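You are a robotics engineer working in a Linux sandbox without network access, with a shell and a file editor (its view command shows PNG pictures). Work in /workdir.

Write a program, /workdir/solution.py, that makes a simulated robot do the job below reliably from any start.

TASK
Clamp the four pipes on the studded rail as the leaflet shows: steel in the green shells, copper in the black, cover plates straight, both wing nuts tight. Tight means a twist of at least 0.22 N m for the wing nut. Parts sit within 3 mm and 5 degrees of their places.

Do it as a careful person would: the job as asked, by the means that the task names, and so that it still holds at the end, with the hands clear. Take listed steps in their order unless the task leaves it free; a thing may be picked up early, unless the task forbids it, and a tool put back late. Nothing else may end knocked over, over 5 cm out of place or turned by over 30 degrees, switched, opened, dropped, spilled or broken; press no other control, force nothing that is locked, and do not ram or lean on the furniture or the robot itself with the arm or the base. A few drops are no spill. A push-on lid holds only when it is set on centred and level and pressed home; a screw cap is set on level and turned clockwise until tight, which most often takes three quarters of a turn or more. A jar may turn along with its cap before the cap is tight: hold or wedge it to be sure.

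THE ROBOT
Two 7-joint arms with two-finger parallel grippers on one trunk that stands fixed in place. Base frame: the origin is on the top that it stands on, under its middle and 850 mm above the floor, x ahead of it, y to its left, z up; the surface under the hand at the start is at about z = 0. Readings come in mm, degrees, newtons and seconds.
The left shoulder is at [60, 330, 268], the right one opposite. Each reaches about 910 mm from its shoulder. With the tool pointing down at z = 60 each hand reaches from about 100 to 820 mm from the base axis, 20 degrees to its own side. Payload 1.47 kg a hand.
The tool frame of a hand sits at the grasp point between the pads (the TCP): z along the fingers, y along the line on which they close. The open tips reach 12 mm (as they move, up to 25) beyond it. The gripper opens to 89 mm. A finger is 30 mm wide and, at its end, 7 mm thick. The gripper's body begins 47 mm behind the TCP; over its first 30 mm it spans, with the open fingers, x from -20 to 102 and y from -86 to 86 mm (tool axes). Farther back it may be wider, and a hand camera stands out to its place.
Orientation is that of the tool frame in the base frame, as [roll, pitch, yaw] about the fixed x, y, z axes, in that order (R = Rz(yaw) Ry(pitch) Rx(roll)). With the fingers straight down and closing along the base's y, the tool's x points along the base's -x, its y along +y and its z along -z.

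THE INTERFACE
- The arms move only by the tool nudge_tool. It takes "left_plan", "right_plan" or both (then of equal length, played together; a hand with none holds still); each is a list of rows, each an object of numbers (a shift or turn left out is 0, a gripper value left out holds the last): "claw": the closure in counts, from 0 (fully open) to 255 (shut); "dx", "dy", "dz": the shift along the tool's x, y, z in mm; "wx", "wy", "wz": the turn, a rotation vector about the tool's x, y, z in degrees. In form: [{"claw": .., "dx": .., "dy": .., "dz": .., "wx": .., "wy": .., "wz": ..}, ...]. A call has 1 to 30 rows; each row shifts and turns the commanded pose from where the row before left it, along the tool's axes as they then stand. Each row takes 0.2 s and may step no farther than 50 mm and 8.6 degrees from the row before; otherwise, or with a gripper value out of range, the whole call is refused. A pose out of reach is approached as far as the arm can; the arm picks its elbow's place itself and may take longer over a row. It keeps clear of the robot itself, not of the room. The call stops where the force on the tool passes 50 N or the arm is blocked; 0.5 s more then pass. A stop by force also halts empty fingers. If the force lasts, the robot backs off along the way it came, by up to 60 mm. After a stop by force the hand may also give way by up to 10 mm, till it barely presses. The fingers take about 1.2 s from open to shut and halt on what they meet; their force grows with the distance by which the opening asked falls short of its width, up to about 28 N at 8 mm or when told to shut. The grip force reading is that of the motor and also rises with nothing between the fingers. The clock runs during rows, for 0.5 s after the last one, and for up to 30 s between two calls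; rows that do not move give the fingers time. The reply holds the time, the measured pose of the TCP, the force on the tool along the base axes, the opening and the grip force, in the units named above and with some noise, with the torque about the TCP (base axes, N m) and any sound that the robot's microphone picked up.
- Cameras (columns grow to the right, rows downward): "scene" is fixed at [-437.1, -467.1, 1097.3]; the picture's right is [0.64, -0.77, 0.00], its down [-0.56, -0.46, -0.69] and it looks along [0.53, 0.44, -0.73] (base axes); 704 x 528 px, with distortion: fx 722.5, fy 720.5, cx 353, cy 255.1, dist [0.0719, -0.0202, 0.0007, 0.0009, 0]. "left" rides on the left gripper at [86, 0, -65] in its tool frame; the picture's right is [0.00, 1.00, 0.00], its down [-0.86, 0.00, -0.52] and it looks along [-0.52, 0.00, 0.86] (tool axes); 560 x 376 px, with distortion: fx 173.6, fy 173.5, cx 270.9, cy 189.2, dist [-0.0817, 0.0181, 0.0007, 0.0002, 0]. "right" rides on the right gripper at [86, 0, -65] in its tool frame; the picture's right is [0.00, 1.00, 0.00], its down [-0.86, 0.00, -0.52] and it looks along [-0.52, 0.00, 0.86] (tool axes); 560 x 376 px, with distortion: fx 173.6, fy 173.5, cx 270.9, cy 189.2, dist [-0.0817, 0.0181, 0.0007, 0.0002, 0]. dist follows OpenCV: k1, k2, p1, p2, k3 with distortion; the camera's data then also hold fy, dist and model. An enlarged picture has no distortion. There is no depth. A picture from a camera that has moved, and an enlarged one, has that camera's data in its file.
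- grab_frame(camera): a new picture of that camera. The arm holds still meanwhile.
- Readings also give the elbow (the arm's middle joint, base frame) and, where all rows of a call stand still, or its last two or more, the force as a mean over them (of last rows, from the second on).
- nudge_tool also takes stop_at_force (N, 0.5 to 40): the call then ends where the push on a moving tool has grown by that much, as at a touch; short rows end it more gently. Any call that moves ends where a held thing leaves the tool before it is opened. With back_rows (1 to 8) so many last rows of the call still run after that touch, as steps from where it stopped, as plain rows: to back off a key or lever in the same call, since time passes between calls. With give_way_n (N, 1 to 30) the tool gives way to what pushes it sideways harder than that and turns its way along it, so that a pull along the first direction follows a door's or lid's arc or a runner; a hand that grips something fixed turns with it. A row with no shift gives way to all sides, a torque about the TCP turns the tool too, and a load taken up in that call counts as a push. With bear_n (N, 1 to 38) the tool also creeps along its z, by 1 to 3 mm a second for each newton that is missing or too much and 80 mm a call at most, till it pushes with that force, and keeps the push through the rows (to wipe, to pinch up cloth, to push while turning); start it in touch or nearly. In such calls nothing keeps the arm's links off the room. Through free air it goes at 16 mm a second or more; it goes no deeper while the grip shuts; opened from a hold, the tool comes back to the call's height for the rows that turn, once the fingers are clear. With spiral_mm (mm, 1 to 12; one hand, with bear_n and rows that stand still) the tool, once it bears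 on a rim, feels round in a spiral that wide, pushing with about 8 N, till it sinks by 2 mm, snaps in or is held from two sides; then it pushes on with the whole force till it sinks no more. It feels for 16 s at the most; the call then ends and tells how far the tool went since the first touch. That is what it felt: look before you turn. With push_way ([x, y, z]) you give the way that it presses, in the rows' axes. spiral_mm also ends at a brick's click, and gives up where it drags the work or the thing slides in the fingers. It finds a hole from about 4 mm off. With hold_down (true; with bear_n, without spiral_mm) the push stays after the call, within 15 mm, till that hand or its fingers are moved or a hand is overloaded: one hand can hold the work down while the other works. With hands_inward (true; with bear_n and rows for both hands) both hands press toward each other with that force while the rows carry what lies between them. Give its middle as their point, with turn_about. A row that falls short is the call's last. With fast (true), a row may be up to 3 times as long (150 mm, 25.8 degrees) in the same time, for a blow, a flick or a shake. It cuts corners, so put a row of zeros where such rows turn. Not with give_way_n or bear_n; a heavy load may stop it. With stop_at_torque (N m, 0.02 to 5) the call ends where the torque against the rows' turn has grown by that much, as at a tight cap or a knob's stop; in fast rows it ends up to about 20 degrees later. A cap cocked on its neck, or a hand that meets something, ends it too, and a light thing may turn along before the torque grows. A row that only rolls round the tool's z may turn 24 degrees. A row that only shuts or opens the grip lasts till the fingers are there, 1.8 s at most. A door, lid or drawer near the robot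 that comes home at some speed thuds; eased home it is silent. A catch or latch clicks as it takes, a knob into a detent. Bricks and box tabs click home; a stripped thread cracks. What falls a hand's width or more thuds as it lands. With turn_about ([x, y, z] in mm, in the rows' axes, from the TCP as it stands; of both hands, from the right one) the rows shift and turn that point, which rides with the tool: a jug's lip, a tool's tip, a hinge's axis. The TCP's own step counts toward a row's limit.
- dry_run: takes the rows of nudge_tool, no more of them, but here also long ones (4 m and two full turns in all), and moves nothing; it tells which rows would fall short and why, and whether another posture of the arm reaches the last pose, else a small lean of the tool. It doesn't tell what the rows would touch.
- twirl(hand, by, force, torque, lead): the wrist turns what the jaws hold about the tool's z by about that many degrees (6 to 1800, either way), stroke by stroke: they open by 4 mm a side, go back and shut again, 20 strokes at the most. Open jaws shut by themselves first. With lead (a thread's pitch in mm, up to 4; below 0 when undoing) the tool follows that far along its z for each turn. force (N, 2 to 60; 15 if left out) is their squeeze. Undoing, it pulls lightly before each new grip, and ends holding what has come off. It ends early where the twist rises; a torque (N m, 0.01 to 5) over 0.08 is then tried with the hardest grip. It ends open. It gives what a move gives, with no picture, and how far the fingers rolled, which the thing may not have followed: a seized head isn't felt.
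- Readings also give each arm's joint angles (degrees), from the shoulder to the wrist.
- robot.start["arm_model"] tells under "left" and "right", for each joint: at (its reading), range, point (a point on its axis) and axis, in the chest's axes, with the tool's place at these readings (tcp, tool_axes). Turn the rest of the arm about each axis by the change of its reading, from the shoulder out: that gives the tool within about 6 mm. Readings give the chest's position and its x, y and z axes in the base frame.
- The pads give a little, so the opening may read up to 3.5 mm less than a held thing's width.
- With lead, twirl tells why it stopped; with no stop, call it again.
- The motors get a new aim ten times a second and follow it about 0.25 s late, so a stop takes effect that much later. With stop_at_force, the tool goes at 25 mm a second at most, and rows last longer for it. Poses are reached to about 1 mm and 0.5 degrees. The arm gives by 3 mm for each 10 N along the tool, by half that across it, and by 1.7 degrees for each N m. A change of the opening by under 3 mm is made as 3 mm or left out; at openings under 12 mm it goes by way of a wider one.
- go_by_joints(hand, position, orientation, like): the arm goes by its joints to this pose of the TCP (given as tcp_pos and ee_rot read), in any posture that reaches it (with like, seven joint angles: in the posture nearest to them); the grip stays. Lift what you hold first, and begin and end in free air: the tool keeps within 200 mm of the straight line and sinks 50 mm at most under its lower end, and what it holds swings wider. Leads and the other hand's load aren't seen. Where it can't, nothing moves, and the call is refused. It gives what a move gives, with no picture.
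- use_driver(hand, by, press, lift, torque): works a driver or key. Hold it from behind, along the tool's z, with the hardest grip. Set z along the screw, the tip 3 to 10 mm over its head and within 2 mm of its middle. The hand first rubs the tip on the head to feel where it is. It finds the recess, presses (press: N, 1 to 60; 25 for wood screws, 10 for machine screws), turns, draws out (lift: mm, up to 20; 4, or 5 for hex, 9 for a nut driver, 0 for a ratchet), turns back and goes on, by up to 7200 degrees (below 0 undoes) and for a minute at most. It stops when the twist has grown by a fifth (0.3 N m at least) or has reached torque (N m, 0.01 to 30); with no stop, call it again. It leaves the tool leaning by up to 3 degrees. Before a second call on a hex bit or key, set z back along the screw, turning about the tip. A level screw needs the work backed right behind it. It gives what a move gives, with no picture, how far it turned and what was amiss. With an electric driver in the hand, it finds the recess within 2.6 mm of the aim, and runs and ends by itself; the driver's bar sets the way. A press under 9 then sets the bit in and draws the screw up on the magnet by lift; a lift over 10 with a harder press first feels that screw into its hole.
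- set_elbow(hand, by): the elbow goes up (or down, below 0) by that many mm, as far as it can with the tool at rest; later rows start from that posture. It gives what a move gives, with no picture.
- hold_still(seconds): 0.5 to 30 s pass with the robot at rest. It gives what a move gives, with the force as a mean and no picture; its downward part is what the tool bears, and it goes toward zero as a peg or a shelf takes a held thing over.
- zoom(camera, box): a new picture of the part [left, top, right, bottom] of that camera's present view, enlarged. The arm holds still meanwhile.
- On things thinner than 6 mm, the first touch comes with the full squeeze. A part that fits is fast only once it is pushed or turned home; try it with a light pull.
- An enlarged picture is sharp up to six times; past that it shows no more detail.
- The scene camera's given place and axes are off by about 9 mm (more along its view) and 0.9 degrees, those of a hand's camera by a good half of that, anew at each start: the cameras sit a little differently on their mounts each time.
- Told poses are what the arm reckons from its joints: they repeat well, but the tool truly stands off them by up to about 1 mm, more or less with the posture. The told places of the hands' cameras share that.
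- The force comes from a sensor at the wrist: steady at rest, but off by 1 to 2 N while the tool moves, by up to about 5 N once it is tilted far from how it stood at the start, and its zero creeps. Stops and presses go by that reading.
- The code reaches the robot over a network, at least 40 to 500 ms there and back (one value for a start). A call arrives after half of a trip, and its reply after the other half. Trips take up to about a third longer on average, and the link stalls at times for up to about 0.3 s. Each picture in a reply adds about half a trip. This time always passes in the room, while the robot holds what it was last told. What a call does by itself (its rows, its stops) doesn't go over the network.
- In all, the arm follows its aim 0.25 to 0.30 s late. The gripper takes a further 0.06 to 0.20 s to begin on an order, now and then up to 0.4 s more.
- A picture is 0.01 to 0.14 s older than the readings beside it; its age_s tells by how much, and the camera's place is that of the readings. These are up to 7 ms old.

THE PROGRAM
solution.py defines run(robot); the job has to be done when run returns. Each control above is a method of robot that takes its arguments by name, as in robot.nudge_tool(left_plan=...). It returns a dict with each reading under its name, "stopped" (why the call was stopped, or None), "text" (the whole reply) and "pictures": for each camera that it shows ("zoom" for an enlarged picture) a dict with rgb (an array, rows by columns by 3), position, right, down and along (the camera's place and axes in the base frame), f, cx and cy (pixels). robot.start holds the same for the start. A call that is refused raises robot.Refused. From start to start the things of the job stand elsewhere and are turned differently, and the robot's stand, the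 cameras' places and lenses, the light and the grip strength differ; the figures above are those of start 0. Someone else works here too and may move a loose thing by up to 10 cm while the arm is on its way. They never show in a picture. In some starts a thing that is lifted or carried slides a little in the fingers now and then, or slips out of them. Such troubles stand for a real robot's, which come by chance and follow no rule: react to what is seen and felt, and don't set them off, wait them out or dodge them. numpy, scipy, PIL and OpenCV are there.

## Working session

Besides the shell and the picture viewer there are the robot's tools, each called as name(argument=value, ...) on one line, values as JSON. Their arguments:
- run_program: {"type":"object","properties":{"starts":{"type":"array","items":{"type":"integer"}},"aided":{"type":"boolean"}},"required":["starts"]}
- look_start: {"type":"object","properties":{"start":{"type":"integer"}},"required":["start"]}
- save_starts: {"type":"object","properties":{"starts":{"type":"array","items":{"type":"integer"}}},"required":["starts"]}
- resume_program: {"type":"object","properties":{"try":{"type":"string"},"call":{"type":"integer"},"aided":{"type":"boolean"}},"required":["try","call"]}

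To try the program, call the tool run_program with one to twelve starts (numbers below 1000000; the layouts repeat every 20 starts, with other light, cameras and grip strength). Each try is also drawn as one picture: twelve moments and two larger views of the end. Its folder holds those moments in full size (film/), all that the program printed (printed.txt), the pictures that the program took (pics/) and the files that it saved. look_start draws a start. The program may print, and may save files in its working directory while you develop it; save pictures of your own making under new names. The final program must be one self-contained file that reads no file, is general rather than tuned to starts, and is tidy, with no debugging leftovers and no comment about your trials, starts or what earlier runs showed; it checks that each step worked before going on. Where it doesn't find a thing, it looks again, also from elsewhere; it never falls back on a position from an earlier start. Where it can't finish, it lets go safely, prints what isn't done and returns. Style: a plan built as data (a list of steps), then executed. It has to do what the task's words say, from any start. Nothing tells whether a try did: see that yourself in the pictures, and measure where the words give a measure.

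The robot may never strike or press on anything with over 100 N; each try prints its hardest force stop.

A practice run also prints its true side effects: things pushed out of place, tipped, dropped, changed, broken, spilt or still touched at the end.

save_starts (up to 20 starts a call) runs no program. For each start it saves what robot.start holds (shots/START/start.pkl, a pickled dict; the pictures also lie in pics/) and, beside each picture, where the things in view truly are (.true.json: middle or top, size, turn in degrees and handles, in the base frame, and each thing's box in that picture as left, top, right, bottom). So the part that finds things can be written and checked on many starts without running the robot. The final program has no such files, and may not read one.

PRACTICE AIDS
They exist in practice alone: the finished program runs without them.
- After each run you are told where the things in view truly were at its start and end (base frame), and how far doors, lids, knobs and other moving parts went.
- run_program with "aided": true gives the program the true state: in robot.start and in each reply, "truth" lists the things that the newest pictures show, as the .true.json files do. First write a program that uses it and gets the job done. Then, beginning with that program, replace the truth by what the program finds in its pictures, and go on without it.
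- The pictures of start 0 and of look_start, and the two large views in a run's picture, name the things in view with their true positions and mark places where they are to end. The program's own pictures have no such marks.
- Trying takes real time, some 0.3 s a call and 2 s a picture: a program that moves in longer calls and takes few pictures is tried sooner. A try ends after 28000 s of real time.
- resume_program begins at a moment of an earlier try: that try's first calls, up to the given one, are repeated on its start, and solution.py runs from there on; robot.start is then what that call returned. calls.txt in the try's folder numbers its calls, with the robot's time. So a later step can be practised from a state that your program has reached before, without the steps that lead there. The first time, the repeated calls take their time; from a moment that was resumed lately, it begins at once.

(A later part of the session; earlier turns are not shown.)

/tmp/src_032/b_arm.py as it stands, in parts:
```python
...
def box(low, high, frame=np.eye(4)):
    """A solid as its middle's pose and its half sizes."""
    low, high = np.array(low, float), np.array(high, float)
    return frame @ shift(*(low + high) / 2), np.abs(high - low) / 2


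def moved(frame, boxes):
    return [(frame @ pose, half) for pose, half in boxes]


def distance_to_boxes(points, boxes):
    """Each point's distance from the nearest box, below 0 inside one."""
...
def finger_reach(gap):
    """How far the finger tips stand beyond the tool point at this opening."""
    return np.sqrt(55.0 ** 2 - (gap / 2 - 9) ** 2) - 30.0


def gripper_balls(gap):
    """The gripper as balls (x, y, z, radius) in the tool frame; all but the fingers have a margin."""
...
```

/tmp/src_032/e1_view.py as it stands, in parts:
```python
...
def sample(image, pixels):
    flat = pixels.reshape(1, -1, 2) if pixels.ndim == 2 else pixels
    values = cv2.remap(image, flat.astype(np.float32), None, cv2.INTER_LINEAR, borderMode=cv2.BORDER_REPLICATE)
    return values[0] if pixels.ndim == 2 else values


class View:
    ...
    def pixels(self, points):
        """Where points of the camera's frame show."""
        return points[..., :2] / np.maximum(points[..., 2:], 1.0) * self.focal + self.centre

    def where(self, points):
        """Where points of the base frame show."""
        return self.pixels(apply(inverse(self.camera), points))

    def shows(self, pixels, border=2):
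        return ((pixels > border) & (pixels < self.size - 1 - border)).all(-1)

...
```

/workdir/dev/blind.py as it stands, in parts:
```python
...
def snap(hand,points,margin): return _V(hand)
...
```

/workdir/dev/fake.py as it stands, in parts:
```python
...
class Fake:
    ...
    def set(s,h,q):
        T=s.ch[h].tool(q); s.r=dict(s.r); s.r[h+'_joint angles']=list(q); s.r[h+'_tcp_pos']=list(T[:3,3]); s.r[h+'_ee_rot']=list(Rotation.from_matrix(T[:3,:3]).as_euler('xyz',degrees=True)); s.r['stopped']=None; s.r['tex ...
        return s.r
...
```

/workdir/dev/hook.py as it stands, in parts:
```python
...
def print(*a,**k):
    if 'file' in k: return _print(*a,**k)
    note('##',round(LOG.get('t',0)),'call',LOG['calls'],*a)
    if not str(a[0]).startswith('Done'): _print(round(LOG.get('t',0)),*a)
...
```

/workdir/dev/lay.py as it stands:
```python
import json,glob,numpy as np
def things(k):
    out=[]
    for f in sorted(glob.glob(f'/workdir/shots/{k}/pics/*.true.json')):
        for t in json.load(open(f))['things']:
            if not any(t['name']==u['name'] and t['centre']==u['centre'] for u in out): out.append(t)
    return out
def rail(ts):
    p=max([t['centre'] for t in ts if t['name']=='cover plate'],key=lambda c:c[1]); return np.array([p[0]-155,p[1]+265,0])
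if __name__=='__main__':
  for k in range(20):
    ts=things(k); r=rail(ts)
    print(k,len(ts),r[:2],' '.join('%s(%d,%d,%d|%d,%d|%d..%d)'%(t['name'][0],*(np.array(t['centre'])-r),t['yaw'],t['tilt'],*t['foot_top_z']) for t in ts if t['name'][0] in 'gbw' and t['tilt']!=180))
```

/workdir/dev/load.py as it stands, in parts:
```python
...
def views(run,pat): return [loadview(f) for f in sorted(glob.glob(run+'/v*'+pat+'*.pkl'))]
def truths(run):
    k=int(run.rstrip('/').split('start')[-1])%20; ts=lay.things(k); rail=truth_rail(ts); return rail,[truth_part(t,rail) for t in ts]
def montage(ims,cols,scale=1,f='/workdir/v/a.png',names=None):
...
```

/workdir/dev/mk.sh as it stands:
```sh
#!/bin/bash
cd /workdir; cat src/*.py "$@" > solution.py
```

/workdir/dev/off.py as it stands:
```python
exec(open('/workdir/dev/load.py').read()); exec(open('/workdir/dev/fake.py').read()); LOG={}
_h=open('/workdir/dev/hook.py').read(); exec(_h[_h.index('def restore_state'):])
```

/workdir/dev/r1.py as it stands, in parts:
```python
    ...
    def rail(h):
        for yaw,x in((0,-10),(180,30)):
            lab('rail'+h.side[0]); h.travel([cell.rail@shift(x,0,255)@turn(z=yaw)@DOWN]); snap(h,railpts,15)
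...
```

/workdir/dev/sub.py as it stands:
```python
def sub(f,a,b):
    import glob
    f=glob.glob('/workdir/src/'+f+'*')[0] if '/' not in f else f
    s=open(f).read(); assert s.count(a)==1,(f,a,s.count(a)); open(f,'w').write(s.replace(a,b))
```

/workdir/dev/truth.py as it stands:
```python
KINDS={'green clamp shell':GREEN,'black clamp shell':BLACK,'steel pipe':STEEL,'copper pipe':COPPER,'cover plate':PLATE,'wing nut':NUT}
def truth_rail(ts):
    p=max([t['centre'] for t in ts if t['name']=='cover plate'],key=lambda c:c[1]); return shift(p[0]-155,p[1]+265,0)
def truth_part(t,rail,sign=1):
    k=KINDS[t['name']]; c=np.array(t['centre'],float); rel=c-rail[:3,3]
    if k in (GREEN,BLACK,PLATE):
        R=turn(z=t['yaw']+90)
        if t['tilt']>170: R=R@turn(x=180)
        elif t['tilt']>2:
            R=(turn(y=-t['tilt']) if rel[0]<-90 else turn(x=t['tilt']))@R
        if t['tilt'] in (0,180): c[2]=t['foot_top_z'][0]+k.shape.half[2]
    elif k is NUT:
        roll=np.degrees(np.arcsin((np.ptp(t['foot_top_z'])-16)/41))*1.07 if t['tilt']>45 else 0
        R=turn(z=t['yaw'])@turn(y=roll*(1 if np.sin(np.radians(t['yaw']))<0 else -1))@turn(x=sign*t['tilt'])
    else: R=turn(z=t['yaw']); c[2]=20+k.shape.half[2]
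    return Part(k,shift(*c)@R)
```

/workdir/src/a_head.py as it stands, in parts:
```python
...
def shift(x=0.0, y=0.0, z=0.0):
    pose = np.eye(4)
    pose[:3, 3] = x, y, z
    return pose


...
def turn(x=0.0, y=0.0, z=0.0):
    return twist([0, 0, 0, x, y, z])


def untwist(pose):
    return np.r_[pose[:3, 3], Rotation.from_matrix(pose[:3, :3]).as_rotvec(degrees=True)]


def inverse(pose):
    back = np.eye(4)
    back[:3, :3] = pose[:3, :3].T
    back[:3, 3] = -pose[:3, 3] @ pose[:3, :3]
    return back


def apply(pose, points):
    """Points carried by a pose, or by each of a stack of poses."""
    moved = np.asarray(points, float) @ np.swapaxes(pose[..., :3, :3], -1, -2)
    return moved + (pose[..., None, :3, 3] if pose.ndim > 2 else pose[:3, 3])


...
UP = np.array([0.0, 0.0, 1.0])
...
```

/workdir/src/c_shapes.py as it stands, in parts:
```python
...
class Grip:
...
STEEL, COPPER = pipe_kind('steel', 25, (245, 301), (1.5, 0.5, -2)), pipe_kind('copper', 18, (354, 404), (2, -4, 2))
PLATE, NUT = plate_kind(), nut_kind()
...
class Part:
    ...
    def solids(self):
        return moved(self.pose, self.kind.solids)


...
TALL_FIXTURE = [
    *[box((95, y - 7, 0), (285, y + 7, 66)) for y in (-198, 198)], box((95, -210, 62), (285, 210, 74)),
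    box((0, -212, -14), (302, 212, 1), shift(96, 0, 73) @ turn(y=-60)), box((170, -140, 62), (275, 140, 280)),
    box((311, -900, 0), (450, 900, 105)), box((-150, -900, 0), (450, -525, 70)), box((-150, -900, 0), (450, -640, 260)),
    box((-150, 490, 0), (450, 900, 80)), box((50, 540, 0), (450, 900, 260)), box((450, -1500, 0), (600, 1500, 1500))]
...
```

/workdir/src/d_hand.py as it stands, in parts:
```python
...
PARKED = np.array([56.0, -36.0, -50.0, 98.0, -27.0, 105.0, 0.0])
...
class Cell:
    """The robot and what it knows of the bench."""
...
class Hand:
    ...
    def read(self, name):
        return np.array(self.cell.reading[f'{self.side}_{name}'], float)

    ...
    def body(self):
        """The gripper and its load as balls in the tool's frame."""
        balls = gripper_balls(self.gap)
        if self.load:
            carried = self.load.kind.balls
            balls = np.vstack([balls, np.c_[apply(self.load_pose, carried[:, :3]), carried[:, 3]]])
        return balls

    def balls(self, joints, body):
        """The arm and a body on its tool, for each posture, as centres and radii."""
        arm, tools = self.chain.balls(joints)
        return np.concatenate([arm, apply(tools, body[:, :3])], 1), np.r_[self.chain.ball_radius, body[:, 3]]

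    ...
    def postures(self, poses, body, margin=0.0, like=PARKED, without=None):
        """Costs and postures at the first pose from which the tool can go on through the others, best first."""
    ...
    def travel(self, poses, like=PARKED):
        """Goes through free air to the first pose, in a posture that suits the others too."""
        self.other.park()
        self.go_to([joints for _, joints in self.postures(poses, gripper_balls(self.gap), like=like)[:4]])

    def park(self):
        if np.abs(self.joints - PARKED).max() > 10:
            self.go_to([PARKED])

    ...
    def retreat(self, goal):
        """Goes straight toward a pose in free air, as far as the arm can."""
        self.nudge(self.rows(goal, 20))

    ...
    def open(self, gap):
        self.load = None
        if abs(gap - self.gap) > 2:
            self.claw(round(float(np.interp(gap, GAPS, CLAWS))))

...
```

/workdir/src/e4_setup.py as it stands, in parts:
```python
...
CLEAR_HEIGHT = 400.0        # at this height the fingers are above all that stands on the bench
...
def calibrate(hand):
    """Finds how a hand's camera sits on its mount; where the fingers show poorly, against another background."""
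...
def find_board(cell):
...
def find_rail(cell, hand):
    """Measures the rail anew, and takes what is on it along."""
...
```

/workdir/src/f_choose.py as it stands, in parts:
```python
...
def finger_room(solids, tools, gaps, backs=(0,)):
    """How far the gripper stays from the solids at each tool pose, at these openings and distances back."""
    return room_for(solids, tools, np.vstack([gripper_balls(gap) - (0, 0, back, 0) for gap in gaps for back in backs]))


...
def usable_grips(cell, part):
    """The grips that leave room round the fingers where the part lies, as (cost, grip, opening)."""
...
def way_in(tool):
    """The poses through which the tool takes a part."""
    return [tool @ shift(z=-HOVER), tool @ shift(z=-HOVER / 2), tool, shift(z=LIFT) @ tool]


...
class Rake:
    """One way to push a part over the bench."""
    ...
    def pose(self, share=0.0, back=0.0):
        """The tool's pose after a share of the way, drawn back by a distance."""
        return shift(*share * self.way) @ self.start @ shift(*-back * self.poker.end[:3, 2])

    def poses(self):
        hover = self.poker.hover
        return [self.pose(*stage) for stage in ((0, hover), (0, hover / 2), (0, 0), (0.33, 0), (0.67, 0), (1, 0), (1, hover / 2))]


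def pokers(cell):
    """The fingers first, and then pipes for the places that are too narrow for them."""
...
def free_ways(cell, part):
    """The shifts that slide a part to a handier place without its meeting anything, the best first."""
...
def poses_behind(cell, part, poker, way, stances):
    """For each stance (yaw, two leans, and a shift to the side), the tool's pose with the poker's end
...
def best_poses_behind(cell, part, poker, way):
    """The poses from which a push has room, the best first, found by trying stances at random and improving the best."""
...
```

View /workdir/shots/13/pics/000_scene.png

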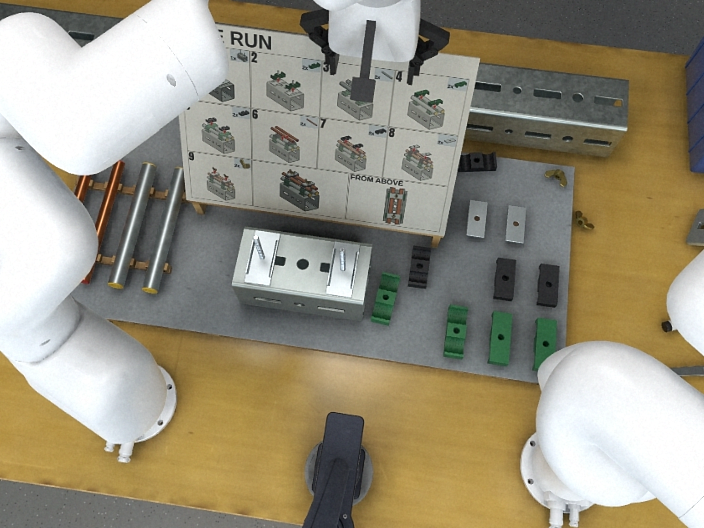

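```bash
cd /workdir && cat > /tmp/c1.py <<'E'
exec(open('/workdir/dev/off.py').read())
def setup(k):
    robot=Fake(k); cell=Cell(robot); ts=lay.things(k); cell.board=cell.rail=truth_rail(ts); cell.parts=[truth_part(t,cell.rail) for t in ts]
    for h in cell.hands: cell.reading=robot.set(h.side,PARKED); h.aim=h.pose
    return cell
def pick(cell,xy): return min(cell.parts,key=lambda p:np.linalg.norm(p.pose[:2,3]-cell.board[:2,3]-xy))
E
cat > /tmp/c2.py <<'E'
exec(open('/tmp/c1.py').read())
for k,xy in ((13,(265,-254)),(16,(282,-241))):
    cell=setup(k); p=pick(cell,xy)
    cell.parts=[q for q in cell.parts if q is p or q.kind in (PLATE,COPPER)]
    print(k,p.kind.name,len(usable_grips(cell,p)))
    ways=list(free_ways(cell,p)); print(len(ways))
    pk=next(pokers(cell))
    for w in ways[:30]:
        ps=best_poses_behind(cell,p,pk,w)
        print(w.round(),len(ps),[len(h.postures(Rake(pk,h,t,w).poses(),pk.balls,without=p)) for t in ps for h in cell.hands])
    P=p.pose.copy()
    for dx in (0,-15,-30,-45):
        row_=[]
        for dy in (0,-15,-30,-45):
            p.pose=shift(dx,dy)@P; row_.append(len(usable_grips(cell,p)))
        print(dx,row_)
E
python3 /tmp/c2.py
```

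```text
13 black shell 0
11
[-30. -52.   0.] 0 []
[ -31. -116.    0.] 0 []
[-42. -42.   0.] 0 []
[-21. -21.   0.] 0 []
[-52. -30.   0.] 0 []
[-26. -15.   0.] 0 []
[-15. -26.   0.] 0 []
[-16. -58.   0.] 0 []
[-29.  -8.   0.] 0 []
[ -8. -29.   0.] 0 []
[-30.   0.   0.] 0 []
0 [0, 0, 17, 192]
-15 [0, 4, 29, 218]
-30 [172, 192, 234, 459]
-45 [272, 251, 280, 488]
16 wing nut 0
14
[-42. -42.   0.] 0 []
[ -60. -104.    0.] 0 []
[-52. -30.   0.] 0 []
[-30. -52.   0.] 0 []
[ -31. -116.    0.] 0 []
[-21. -21.   0.] 0 []
[-58. -16.   0.] 0 []
[-26. -15.   0.] 0 []
[-15. -26.   0.] 0 []
[-16. -58.   0.] 0 []
[-29.  -8.   0.] 0 []
[ -8. -29.   0.] 0 []
[-60.   0.   0.] 0 []
[-30.   0.   0.] 0 []
0 [0, 0, 0, 6]
-15 [12, 12, 12, 91]
-30 [62, 76, 86, 175]
-45 [60, 114, 132, 230]
```

```bash
cd /workdir && cat > /tmp/c3.py <<'E'
exec(open('/tmp/c1.py').read())
for k,xy in ((13,(265,-254)),(16,(282,-241))):
    cell=setup(k); p=pick(cell,xy)
    cell.parts=[q for q in cell.parts if q is p or q.kind in (PLATE,COPPER)]
    pk=next(pokers(cell))
    for w in (np.array([-30.,0,0]),np.array([-21.,-21,0]),np.array([-26.,-15,0])):
        limits=np.array([180,55,55,p.kind.shape.half[0]/2+5]); st=cell.random.uniform(-limits,limits,(3000,4))
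        for it in range(8):
            tools,rooms,m=poses_behind(cell,p,pk,w,st)
            o=np.argsort(-rooms)[:25]; best=tools[o[0]],rooms[o[0]],st[o[0]]
            st=np.repeat(st[o],20,0); st+=cell.random.normal(0,(7,5,5,3),st.shape)*.6
        T=best[0]; print(k,w,'room %.1f'%best[1],best[2].round(),'z',T[:3,2],'y',T[:3,1],'end',(T@pk.end)[:3,3]-cell.board[:3,3])
        r=Rake(pk,None,T,w)
        for nm,P in (('start',T),('end',r.pose(1)),('back',r.pose(0,32))):
            c=apply(P,pk.balls[:,:3]); out=[]
            for S in cell.solids():
                d=distance_to_boxes(c,[S])-pk.balls[:,3]; i=d.argmin(); out.append((d[i],i,S[0][:3,3]-cell.board[:3,3]))
            print('   ',nm,[('%.1f'%d,pk.balls[i].round().tolist(),P_.round().tolist()) for d,i,P_ in sorted(out,key=lambda e:e[0])[:3]])
E
python3 /tmp/c3.py
```

```text
13 [-30.   0.   0.] room -7.8 [-99. -39.  34.  21.] z [ 0.66  0.42 -0.62] y [ 0.75 -0.31  0.59] end [ 310.6  -274.76   13.97]
    start [('-7.1', [0.0, -12.0, -11.0, 9.0], [265.0, -254.0, 19.0]), ('-5.5', [-16.0, 7.0, 24.0, 0.0], [380.0, 0.0, 52.0]), ('2.0', [-16.0, -7.0, 24.0, 0.0], [215.0, -100.0, -50.0])]
    end [('-12.7', [0.0, -8.0, 10.0, 6.0], [265.0, -254.0, 19.0]), ('-7.8', [-13.0, -3.0, 21.0, 3.0], [90.0, -4.0, 6.0]), ('2.0', [-16.0, -7.0, 24.0, 0.0], [215.0, -100.0, -50.0])]
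    back [('4.9', [0.0, -3.0, 21.0, 3.0], [265.0, -254.0, 19.0]), ('9.7', [-16.0, -7.0, 24.0, 0.0], [90.0, -4.0, 6.0]), ('15.8', [-16.0, 7.0, 24.0, 0.0], [380.0, 0.0, 52.0])]
13 [-21. -21.   0.] room -2.9 [-147.   24.   42.  -13.] z [ 0.34  0.67 -0.66] y [ 0.62 -0.69 -0.37] end [ 297.89 -202.53   21.58]
    start [('-2.9', [0.0, -26.0, -39.0, 20.0], [190.0, 0.0, 68.0]), ('-2.7', [0.0, -8.0, 10.0, 6.0], [190.0, -198.0, 33.0]), ('-1.9', [16.0, 7.0, 24.0, 0.0], [380.0, 0.0, 52.0])]
    end [('-10.2', [-13.0, 3.0, 14.0, 3.0], [265.0, -254.0, 19.0]), ('-2.9', [-16.0, 7.0, 24.0, 0.0], [90.0, -4.0, 6.0]), ('9.1', [-16.0, 7.0, 24.0, 0.0], [215.0, -100.0, -50.0])]
    back [('5.5', [-16.0, 7.0, 24.0, 0.0], [265.0, -254.0, 19.0]), ('9.0', [16.0, 7.0, 24.0, 0.0], [380.0, 0.0, 52.0]), ('11.4', [13.0, -3.0, 21.0, 3.0], [190.0, 0.0, 68.0])]
13 [-26. -15.   0.] room -3.1 [174.  23.   5. -14.] z [ 0.12  0.38 -0.91] y [-0.07 -0.92 -0.4 ] end [ 298.15 -218.53   17.95]
    start [('-3.1', [9.0, -11.0, -22.0, 12.0], [380.0, 0.0, 52.0]), ('-3.0', [0.0, -26.0, -39.0, 20.0], [190.0, 0.0, 68.0]), ('2.0', [-16.0, 7.0, 24.0, 0.0], [90.0, -4.0, 6.0])]
    end [('-10.6', [-6.0, 3.0, 21.0, 3.0], [265.0, -254.0, 19.0]), ('-2.6', [84.0, 6.0, -78.0, 14.0], [380.0, 0.0, 52.0]), ('2.0', [-16.0, 7.0, 24.0, 0.0], [90.0, -4.0, 6.0])]
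    back [('0.9', [9.0, -11.0, -22.0, 12.0], [380.0, 0.0, 52.0]), ('14.4', [0.0, -8.0, 10.0, 6.0], [190.0, 0.0, 68.0]), ('16.8', [-16.0, 7.0, 24.0, 0.0], [265.0, -254.0, 19.0])]
16 [-30.   0.   0.] room -12.4 [ 83.  33. -32.  16.] z [ 0.58  0.43 -0.69] y [-0.81  0.26 -0.52] end [ 318.69 -257.4    13.28]
    start [('-12.4', [13.0, -3.0, 21.0, 3.0], [380.0, 0.0, 52.0]), ('2.0', [16.0, 7.0, 24.0, 0.0], [265.0, -150.0, -50.0]), ('5.6', [96.0, 6.0, -79.0, 15.0], [90.0, -4.0, 6.0])]
    end [('-6.6', [-13.0, 3.0, 21.0, 3.0], [287.0, -243.0, 20.0]), ('-5.2', [0.0, 8.0, 10.0, 6.0], [280.0, -240.0, 20.0]), ('-4.1', [6.0, 3.0, 21.0, 3.0], [90.0, -4.0, 6.0])]
    back [('4.9', [16.0, -7.0, 24.0, 0.0], [380.0, 0.0, 52.0]), ('13.6', [-16.0, 7.0, 24.0, 0.0], [287.0, -243.0, 20.0]), ('15.9', [16.0, 7.0, 24.0, 0.0], [90.0, -4.0, 6.0])]
16 [-21. -21.   0.] room -4.3 [-101.  -31.   42.   -8.] z [ 0.59  0.53 -0.61] y [ 0.81 -0.35  0.47] end [ 309.44 -202.08   14.96]
    start [('-4.3', [-16.0, 7.0, 24.0, 0.0], [380.0, 0.0, 52.0]), ('-3.5', [-13.0, -3.0, -3.0, 3.0], [280.0, -240.0, 20.0]), ('-1.3', [9.0, -11.0, -22.0, 12.0], [190.0, -198.0, 33.0])]
    end [('-5.9', [-13.0, 3.0, 14.0, 3.0], [287.0, -243.0, 20.0]), ('-5.0', [-6.0, -3.0, 6.0, 3.0], [280.0, -240.0, 20.0]), ('-4.2', [-13.0, -3.0, 21.0, 3.0], [90.0, -4.0, 6.0])]
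    back [('-0.4', [-16.0, -7.0, 24.0, 0.0], [280.0, -240.0, 20.0]), ('-0.2', [16.0, -7.0, 24.0, 0.0], [190.0, -198.0, 33.0]), ('1.0', [-13.0, -3.0, 14.0, 3.0], [287.0, -243.0, 20.0])]
16 [-26. -15.   0.] room -6.8 [-100.  -34.   36.  -14.] z [ 0.61  0.46 -0.65] y [ 0.79 -0.32  0.52] end [ 312.16 -207.03   14.07]
    start [('-6.8', [-16.0, 7.0, 24.0, 0.0], [380.0, 0.0, 52.0]), ('-2.6', [-13.0, -3.0, -3.0, 3.0], [280.0, -240.0, 20.0]), ('-1.3', [-13.0, -3.0, -12.0, 3.0], [287.0, -243.0, 20.0])]
    end [('-6.6', [-13.0, -3.0, 21.0, 3.0], [90.0, -4.0, 6.0]), ('-5.0', [-13.0, 3.0, 6.0, 3.0], [280.0, -240.0, 20.0]), ('-3.0', [-13.0, 3.0, 14.0, 3.0], [287.0, -243.0, 20.0])]
    back [('-1.0', [-13.0, -3.0, 21.0, 3.0], [287.0, -243.0, 20.0]), ('0.7', [-16.0, -7.0, 24.0, 0.0], [280.0, -240.0, 20.0]), ('2.6', [16.0, -7.0, 24.0, 0.0], [190.0, -198.0, 33.0])]
```

```bash
cd /workdir && cat > /tmp/c4.py <<'E'
exec(open('/tmp/c1.py').read())
def skewed(grip, degrees):
    pad = shift(0, -np.sign(degrees) * grip.width / 2, finger_reach(grip.width))
    return Grip(grip.pose @ pad @ turn(x=degrees) @ inverse(pad), grip.width, grip.cost, False)
for k,xy in ((13,(265,-254)),(16,(282,-241)),(19,(256,-236)),(9,(280,-332)),(19,(-86,46)),(16,(80,-35))):
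    cell=setup(k); p=pick(cell,xy)
    cell.parts=[q for q in cell.parts if q is p or q.kind in (PLATE,COPPER)]
    G=p.kind.grips
    for d in (0,5,8,12,16,20,25):
        p.kind.grips=[skewed(g,s*d) for g in G for s in (1,-1) if g.up is None]
        u=usable_grips(cell,p); ok=[]
        for c,g,o in u[:12]:
            T=p.pose@g.pose
            if finger_room(p.solids(),T[None],[o])[0]>-99 and any(h.postures(way_in(T),gripper_balls(o)) for h in cell.hands): ok.append((round(c,1),g.width,o,T[:3,2].round(2).tolist(),round(float(finger_room(cell.solids(p),T[None],[o,g.width])[0]),1),round(float(finger_room(p.solids(),T[None],[o])[0]),1)))
        print(k,p.kind.name,d,len(u),len(ok),ok[:2])
    p.kind.grips=G
E
python3 /tmp/c4.py | sed 's/np.float[0-9]*//g'
```

```text
13 black shell 0 0 0 []
13 black shell 5 0 0 []
13 black shell 8 0 0 []
13 black shell 12 0 0 []
13 black shell 16 0 0 []
13 black shell 20 0 0 []
13 black shell 25 3 3 [((6.1), (30.0), (38.0), [0.27, 0.85, -0.45], 2.0, 1.1), ((6.1), (30.0), (38.0), [0.27, 0.85, -0.45], 0.8, 0.7)]
16 wing nut 0 0 0 []
16 wing nut 5 0 0 []
16 wing nut 8 0 0 []
16 wing nut 12 0 0 []
16 wing nut 16 4 0 []
16 wing nut 20 4 0 []
16 wing nut 25 0 0 []
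19 black shell 0 0 0 []
19 black shell 5 0 0 []
19 black shell 8 0 0 []
19 black shell 12 3 3 [((4.7), (30.0), (38.0), [0.74, 0.46, -0.49], 2.1, 2.9), ((4.7), (30.0), (38.0), [0.74, 0.46, -0.49], 1.4, 2.3)]
19 black shell 16 4 4 [((4.6), (30.0), (46.0), [0.71, 0.52, -0.48], 1.9, 6.4), ((4.7), (30.0), (46.0), [0.71, 0.52, -0.48], 1.2, 6.2)]
19 black shell 20 0 0 []
19 black shell 25 1 1 [((6.9), (30.0), (38.0), [0.62, 0.64, -0.45], 1.1, 1.1)]
9 wing nut 0 0 0 []
9 wing nut 5 0 0 []
9 wing nut 8 0 0 []
9 wing nut 12 0 0 []
9 wing nut 16 16 9 [((4.2), 10.5, 18.5, [0.29, 0.29, -0.91], 0.5, 2.1), ((4.2), 10.5, 18.5, [0.29, 0.29, -0.91], 0.5, 2.1)]
9 wing nut 20 50 12 [((3.8), 10.5, 18.5, [0.34, -0.2, -0.92], 3.5, 0.3), ((3.8), 10.5, 18.5, [0.34, -0.2, -0.92], 3.5, 0.3)]
9 wing nut 25 34 12 [((4.1), 10.5, 18.5, [0.42, -0.2, -0.89], 1.8, 0.6), ((4.1), 10.5, 18.5, [0.42, -0.2, -0.89], 1.8, 0.6)]
19 black shell 0 276 0 []
19 black shell 5 139 6 [((2.9), (68.0), (84.0), [0.27, 0.02, -0.96], 2.1, 7.4), ((2.9), (68.0), (84.0), [0.27, 0.02, -0.96], 2.1, 7.4)]
19 black shell 8 34 0 []
19 black shell 12 9 0 []
19 black shell 16 34 0 []
19 black shell 20 22 4 [((5.5), (30.0), (46.0), [0.39, 0.15, -0.91], 1.4, 6.2), ((5.5), (30.0), (46.0), [0.39, 0.15, -0.91], 1.4, 6.2)]
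19 black shell 25 5 0 []
16 black shell 0 0 0 []
16 black shell 5 0 0 []
16 black shell 8 0 0 []
16 black shell 12 0 0 []
16 black shell 16 0 0 []
16 black shell 20 0 0 []
16 black shell 25 0 0 []
```

```bash
cd /workdir && ls runs | grep -E "start(13|113|33|53|16|116|36)$"; ls runs/*start113 | grep -E "survey" | head; ls runs/*start116 | grep -E "survey" | head
```

```text
007_start13
007_start16
016_start53
028_start33
028_start36
029_start113
029_start116
v005_survey-r.pkl
v015_survey-r.pkl
v005_survey-r.pkl
v015_survey-r.pkl
v030_survey-r.pkl
```

```bash
cd /workdir && cat > dev/q7.py <<'E'
def run(robot):
    cell=Cell(robot); hand=cell.hands[0]
    for h in cell.hands: h.retreat(shift(z=max(CLEAR_HEIGHT - h.aim[2, 3], 0)) @ h.aim)
    calibrate(hand); find_board(cell); find_rail(cell,hand); cell.board=shift(*cell.rail[:3,3]-cell.board[:3,3])@cell.board
    point=apply(cell.board,(265,-225,50))
    for bearing,slant,dist in ((-90,60,230),(-120,55,250),(-150,45,260),(-100,30,240),(-90,10,300)):
        way=apply(turn(z=bearing)@turn(y=slant),UP); done=False
        for roll in (0,180,90,-90,45,-45,135,-135):
            cam=shift(*point+dist*way)@turn(z=bearing)@turn(y=slant)@turn(y=180)@turn(z=roll+90)
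            tool=cam@inverse(hand.camera)
            if finger_room(cell.solids(),tool[None],[hand.gap])[0]>45 and (ps:=hand.postures([tool],hand.body(),margin=25)):
                hand.travel([tool],ps[0][1]); snap(hand,point,120); snap(hand,point,60); done=True; break
        print(bearing,slant,done)
    hand.park()
E
dev/mk.sh dev/hook.py dev/q7.py
```

```text
(no output)
```

run_program(starts=[13,16], aided=true)

```text
start 13: the program ran to its end; ended at 54 s after 35 calls; force stops 0; side effects: none; picture: runs/034_start13/film.png
truly, at the start (base frame, mm): green clamp shell middle [278.0, -32.0, 21.0], turned 85.0 degrees; green clamp shell middle [240.0, -150.0, 21.0], turned -90.0 degrees; green clamp shell middle [240.0, -220.0, 21.0], turned -90.0 degrees; green clamp shell middle [240.0, -290.0, 21.0], turned -90.0 degrees; steel pipe middle [340.0, 345.0, 32.0], turned 0.0 degrees; steel pipe middle [340.0, 401.0, 32.0], turned 0.0 degrees; black clamp shell middle [341.0, -80.0, 19.0], turned -90.0 degrees; black clamp shell middle [550.0, -154.0, 19.0], turned 11.0 degrees; black clamp shell middle [341.0, -220.0, 19.0], turned -90.0 degrees; black clamp shell middle [341.0, -290.0, 19.0], turned -90.0 degrees; copper pipe middle [340.0, 454.0, 29.0], turned 0.0 degrees; copper pipe middle [340.0, 504.0, 29.0], turned 0.0 degrees; cover plate middle [440.0, -165.0, 24.0], turned -90.0 degrees; cover plate middle [440.0, -230.0, 24.0], turned -90.0 degrees; wing nut middle [541.0, -294.0, 20.0], turned -117.0 degrees; wing nut middle [471.0, -345.0, 7.0], turned 44.0 degrees
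truly, at the end (base frame, mm): green clamp shell middle [278.0, -32.0, 21.0], turned 85.0 degrees; green clamp shell middle [240.0, -150.0, 21.0], turned -90.0 degrees; green clamp shell middle [240.0, -220.0, 21.0], turned -90.0 degrees; green clamp shell middle [240.0, -290.0, 21.0], turned -90.0 degrees; steel pipe middle [340.0, 345.0, 32.0], turned 0.0 degrees; steel pipe middle [340.0, 401.0, 32.0], turned 0.0 degrees; black clamp shell middle [341.0, -80.0, 19.0], turned -90.0 degrees; black clamp shell middle [550.0, -154.0, 19.0], turned 11.0 degrees; black clamp shell middle [341.0, -220.0, 19.0], turned -90.0 degrees; black clamp shell middle [341.0, -290.0, 19.0], turned -90.0 degrees; copper pipe middle [340.0, 454.0, 29.0], turned 0.0 degrees; copper pipe middle [340.0, 504.0, 29.0], turned 0.0 degrees; cover plate middle [440.0, -165.0, 24.0], turned -90.0 degrees; cover plate middle [440.0, -230.0, 24.0], turned -90.0 degrees; wing nut middle [541.0, -294.0, 20.0], turned -117.0 degrees; wing nut middle [471.0, -345.0, 7.0], turned 44.0 degrees
34 -90 60 True
38 -120 55 True
45 -150 45 True
48 -100 30 True
51 -90 10 True

start 16: the program ran to its end; ended at 69 s after 36 calls; force stops 0; side effects: none; picture: runs/034_start16/film.png
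truly, at the start (base frame, mm): green clamp shell middle [270.0, -13.0, 21.0], turned -40.0 degrees; green clamp shell middle [190.0, -100.0, 21.0], turned -90.0 degrees; green clamp shell middle [190.0, -170.0, 21.0], turned -90.0 degrees; green clamp shell middle [190.0, -240.0, 21.0], turned -90.0 degrees; steel pipe middle [290.0, 395.0, 32.0], turned 0.0 degrees; steel pipe middle [290.0, 451.0, 32.0], turned 0.0 degrees; black clamp shell middle [315.0, 115.0, 19.0], turned -1.0 degrees; black clamp shell middle [477.0, -226.0, 19.0], turned -37.0 degrees; black clamp shell middle [291.0, -170.0, 19.0], turned -90.0 degrees; black clamp shell middle [291.0, -240.0, 19.0], turned -90.0 degrees; copper pipe middle [290.0, 504.0, 29.0], turned 0.0 degrees; copper pipe middle [290.0, 554.0, 29.0], turned 0.0 degrees; cover plate middle [390.0, -115.0, 24.0], turned -90.0 degrees; cover plate middle [390.0, -180.0, 24.0], turned -90.0 degrees; wing nut middle [298.0, -282.0, 9.0], turned -166.0 degrees; wing nut middle [517.0, -91.0, 20.0], turned -117.0 degrees
truly, at the end (base frame, mm): green clamp shell middle [270.0, -13.0, 21.0], turned -40.0 degrees; green clamp shell middle [190.0, -100.0, 21.0], turned -90.0 degrees; green clamp shell middle [190.0, -170.0, 21.0], turned -90.0 degrees; green clamp shell middle [190.0, -240.0, 21.0], turned -90.0 degrees; steel pipe middle [290.0, 395.0, 32.0], turned 0.0 degrees; steel pipe middle [290.0, 451.0, 32.0], turned 0.0 degrees; black clamp shell middle [315.0, 115.0, 19.0], turned -1.0 degrees; black clamp shell middle [477.0, -226.0, 19.0], turned -37.0 degrees; black clamp shell middle [291.0, -170.0, 19.0], turned -90.0 degrees; black clamp shell middle [291.0, -240.0, 19.0], turned -90.0 degrees; copper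 pipe middle [290.0, 504.0, 29.0], turned 0.0 degrees; copper pipe middle [290.0, 554.0, 29.0], turned 0.0 degrees; cover plate middle [390.0, -115.0, 24.0], turned -90.0 degrees; cover plate middle [390.0, -180.0, 24.0], turned -90.0 degrees; wing nut middle [298.0, -282.0, 9.0], turned -166.0 degrees; wing nut middle [517.0, -91.0, 20.0], turned -117.0 degrees
42 -90 60 True
47 -120 55 True
54 -150 45 True
57 -100 30 True
64 -90 10 True
```

```bash
cd /workdir && cat > /tmp/c5.py <<'E'
exec(open('/workdir/dev/load.py').read())
def wire(v,im,solids,col):
    for P,h in solids:
        C=np.array(list(itertools.product(*[(-a,a) for a in h])))
        for i in range(8):
            for j in range(i):
                if (np.abs(C[i]-C[j])>1e-6).sum()==1:
                    pts=apply(P,np.linspace(C[i],C[j],int(np.linalg.norm(C[i]-C[j])/4)+2)); loc=apply(inverse(v.camera),pts); px=v.pixels(loc[loc[:,2]>10])
                    for p in px[v.shows(px)]: cv2.circle(im,tuple(np.round(p).astype(int).tolist()),1,col,-1)
    return im
if __name__=='__main__':
    vs=views('runs/034_start13','run')
    ims=[wire(v,v.rgb.copy(),moved(v.cell.board,TALL_FIXTURE[:6]),(255,0,255)) for v in vs]
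    montage([ims[i] for i in (0,1,2,4,6,8)],2)
E
python3 /tmp/c5.py
```

```text
(no output)
```

View /workdir/v/a.png

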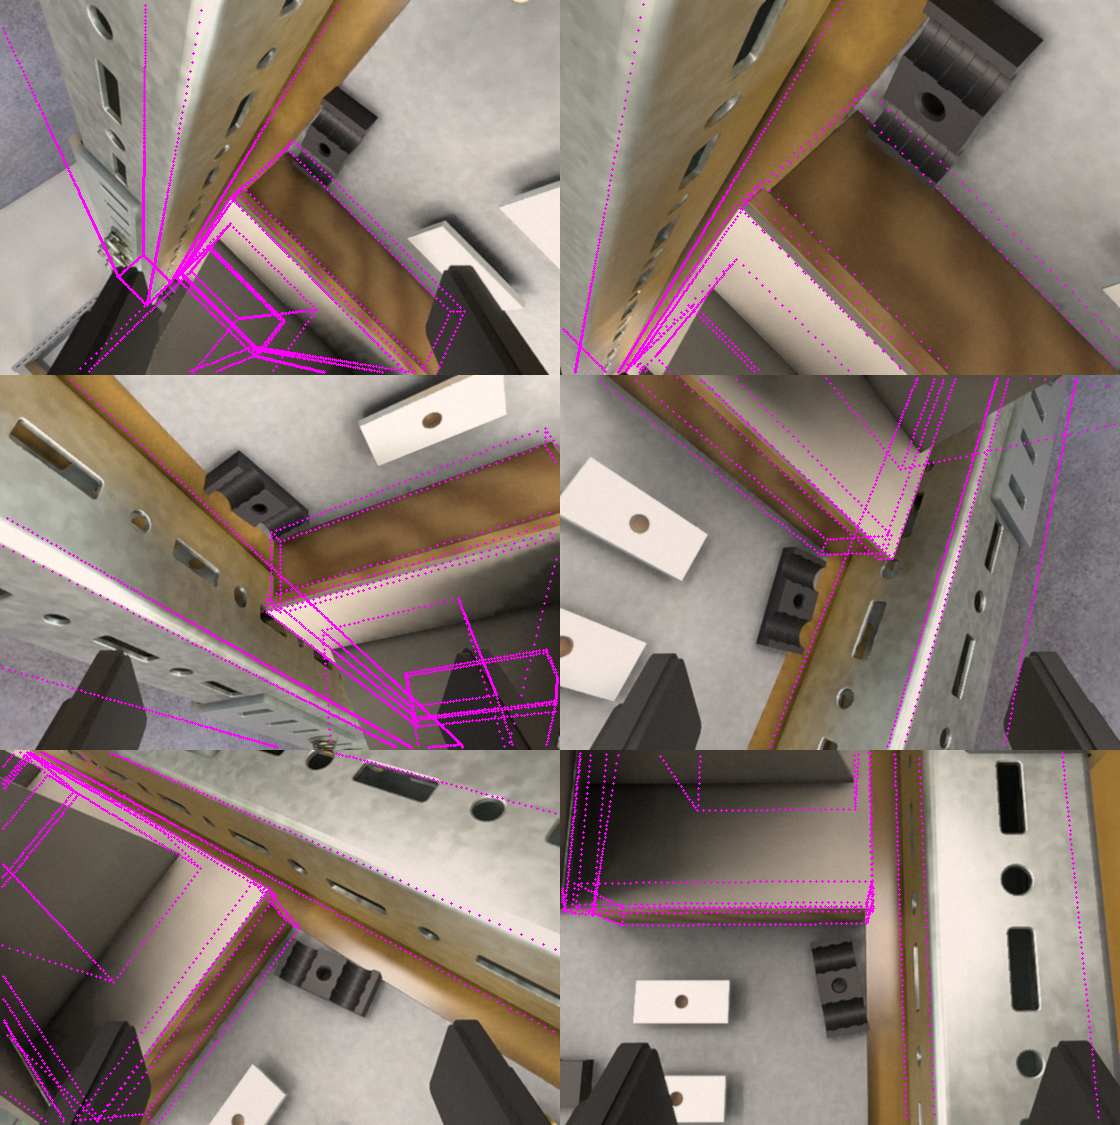

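```bash
cd /workdir && cat > /tmp/c6.py <<'E'
__name__='x'
exec(open('/tmp/c5.py').read())
vs=views('runs/034_start16','run')
ims=[wire(v,v.rgb.copy(),moved(v.cell.board,TALL_FIXTURE[:3]+TALL_FIXTURE[5:6]),(255,0,255)) for v in vs]
montage([ims[i] for i in (1,3,7,9)],2)
E
python3 /tmp/c6.py
```

```text
(no output)
```

View /workdir/v/a.png

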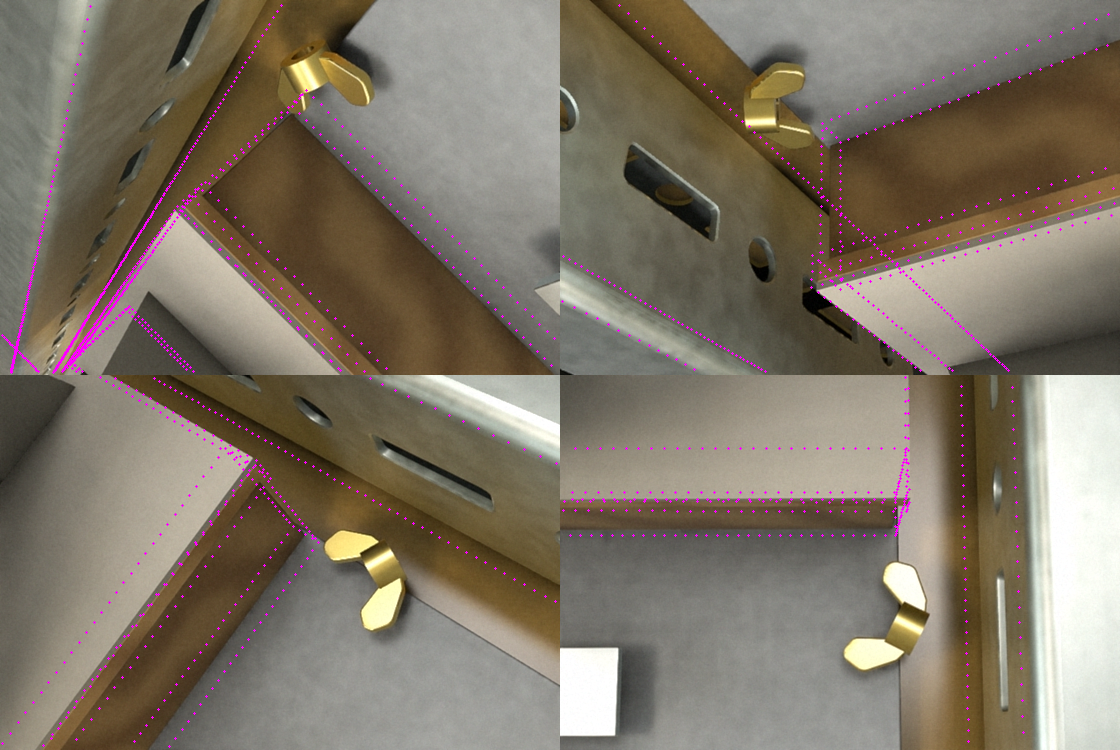

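```bash
cd /workdir && cat > /tmp/c7.py <<'E'
exec(open('/workdir/dev/load.py').read())
ims=[]
for run in ('runs/034_start13','runs/034_start16'):
    vs=views(run,'run'); rail,_=truths(run); print(untwist(inverse(rail)@vs[0].cell.board), untwist(inverse(rail)@vs[0].cell.rail))
    # rectify on planes z=0 and z=100 and y=-203
    for z,idx in ((0,(2,6,8)),(100,(2,6,8))):
        for i in idx:
            v=vs[i]; xs,ys=np.meshgrid(np.arange(260,360,.4),np.arange(-190,-290,-.4))
            px=v.where(apply(rail,np.dstack([xs,ys,0*xs+z]))); im=sample(v.rgb,px).copy()
            for x in range(260,360,10): cv2.line(im,(int((x-260)/.4),240),(int((x-260)/.4),250),(255,0,255),1)
            cv2.line(im,(int(51/.4),200),(int(51/.4),250),(0,255,0),1)
            ims.append(im)
montage(ims,6,0.9)
E
python3 /tmp/c7.py
```

```text
[-0.14 -0.16  0.    0.   -0.    0.27] [-0.14 -0.16  0.   -0.   -0.   -0.13]
[-0.28 -0.72  0.    0.   -0.   -0.09] [-0.28 -0.72  0.    0.   -0.   -0.07]
```

View /workdir/v/a.png

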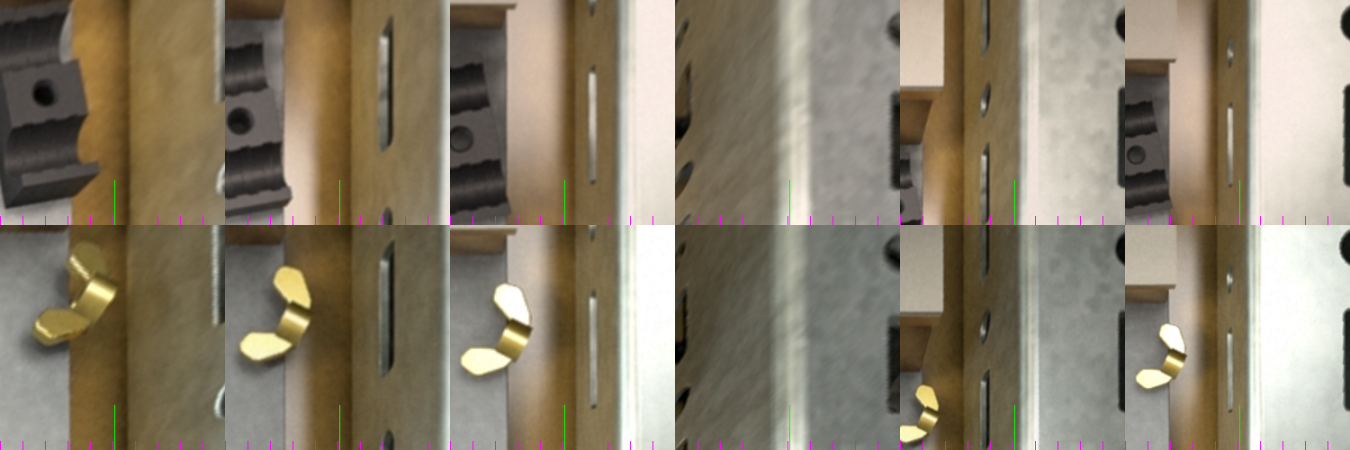

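```bash
cd /workdir && python3 - <<'E'
exec(open('dev/sub.py').read())
sub('c_',"box((311, -900, 0), (450, 900, 105))","box((314, -900, 0), (450, 900, 101))")
sub('c_',"box((95, y - 7, 0), (285, y + 7, 66)) for y in (-198, 198)]","box((95, y - 7, 0), (285, y + 7, 66)) for y in (-196, 196)]")
E
python3 /tmp/c4.py | sed 's/np.float[0-9]*//g' | head -14; python3 /tmp/c2.py
```

```text
13 black shell 0 0 0 []
13 black shell 5 0 0 []
13 black shell 8 0 0 []
13 black shell 12 1 0 []
13 black shell 16 0 0 []
13 black shell 20 3 3 [((5.7), (30.0), (38.0), [0.18, 0.86, -0.47], 0.7, 0.3), ((6.6), (30.0), (38.0), [0.21, 0.72, -0.66], 0.6, 2.2)]
13 black shell 25 5 5 [((5.9), (30.0), (46.0), [0.27, 0.85, -0.45], 1.6, 4.6), ((6.1), (30.0), (38.0), [0.27, 0.85, -0.45], 2.0, 1.1)]
16 wing nut 0 2 2 [((9.5), 20.9, 28.9, [0.39, 0.77, -0.5], 0.8, 3.9), ((9.5), 20.9, 28.9, [0.39, 0.77, -0.5], 0.8, 3.9)]
16 wing nut 5 2 2 [((14.9), 20.9, 28.9, [0.4, 0.59, -0.7], 1.1, 3.2), ((14.9), 20.9, 28.9, [0.4, 0.59, -0.7], 1.1, 3.2)]
16 wing nut 8 0 0 []
16 wing nut 12 0 0 []
16 wing nut 16 8 0 []
16 wing nut 20 4 0 []
16 wing nut 25 0 0 []
13 black shell 0
12
[-30. -52.   0.] 0 []
[ -31. -116.    0.] 0 []
[-42. -42.   0.] 0 []
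[-21. -21.   0.] 0 []
[-52. -30.   0.] 0 []
[-15. -26.   0.] 0 []
[-16. -58.   0.] 0 []
[-26. -15.   0.] 0 []
[ -8. -29.   0.] 0 []
[-29.  -8.   0.] 0 []
[ -0. -30.   0.] 0 []
[-30.   0.   0.] 0 []
0 [0, 0, 17, 212]
-15 [8, 25, 61, 289]
-30 [219, 239, 281, 530]
-45 [272, 251, 280, 508]
16 wing nut 1
14
[-42. -42.   0.] 0 []
[ -60. -104.    0.] 0 []
[-52. -30.   0.] 0 []
[-30. -52.   0.] 0 []
[ -31. -116.    0.] 0 []
[-21. -21.   0.] 0 []
[-58. -16.   0.] 0 []
[-26. -15.   0.] 0 []
[-15. -26.   0.] 0 []
[-16. -58.   0.] 0 []
[-29.  -8.   0.] 0 []
[ -8. -29.   0.] 0 []
[-60.   0.   0.] 0 []
[-30.   0.   0.] 0 []
0 [1, 1, 1, 18]
-15 [22, 22, 23, 130]
-30 [66, 97, 117, 238]
-45 [60, 118, 153, 286]
```

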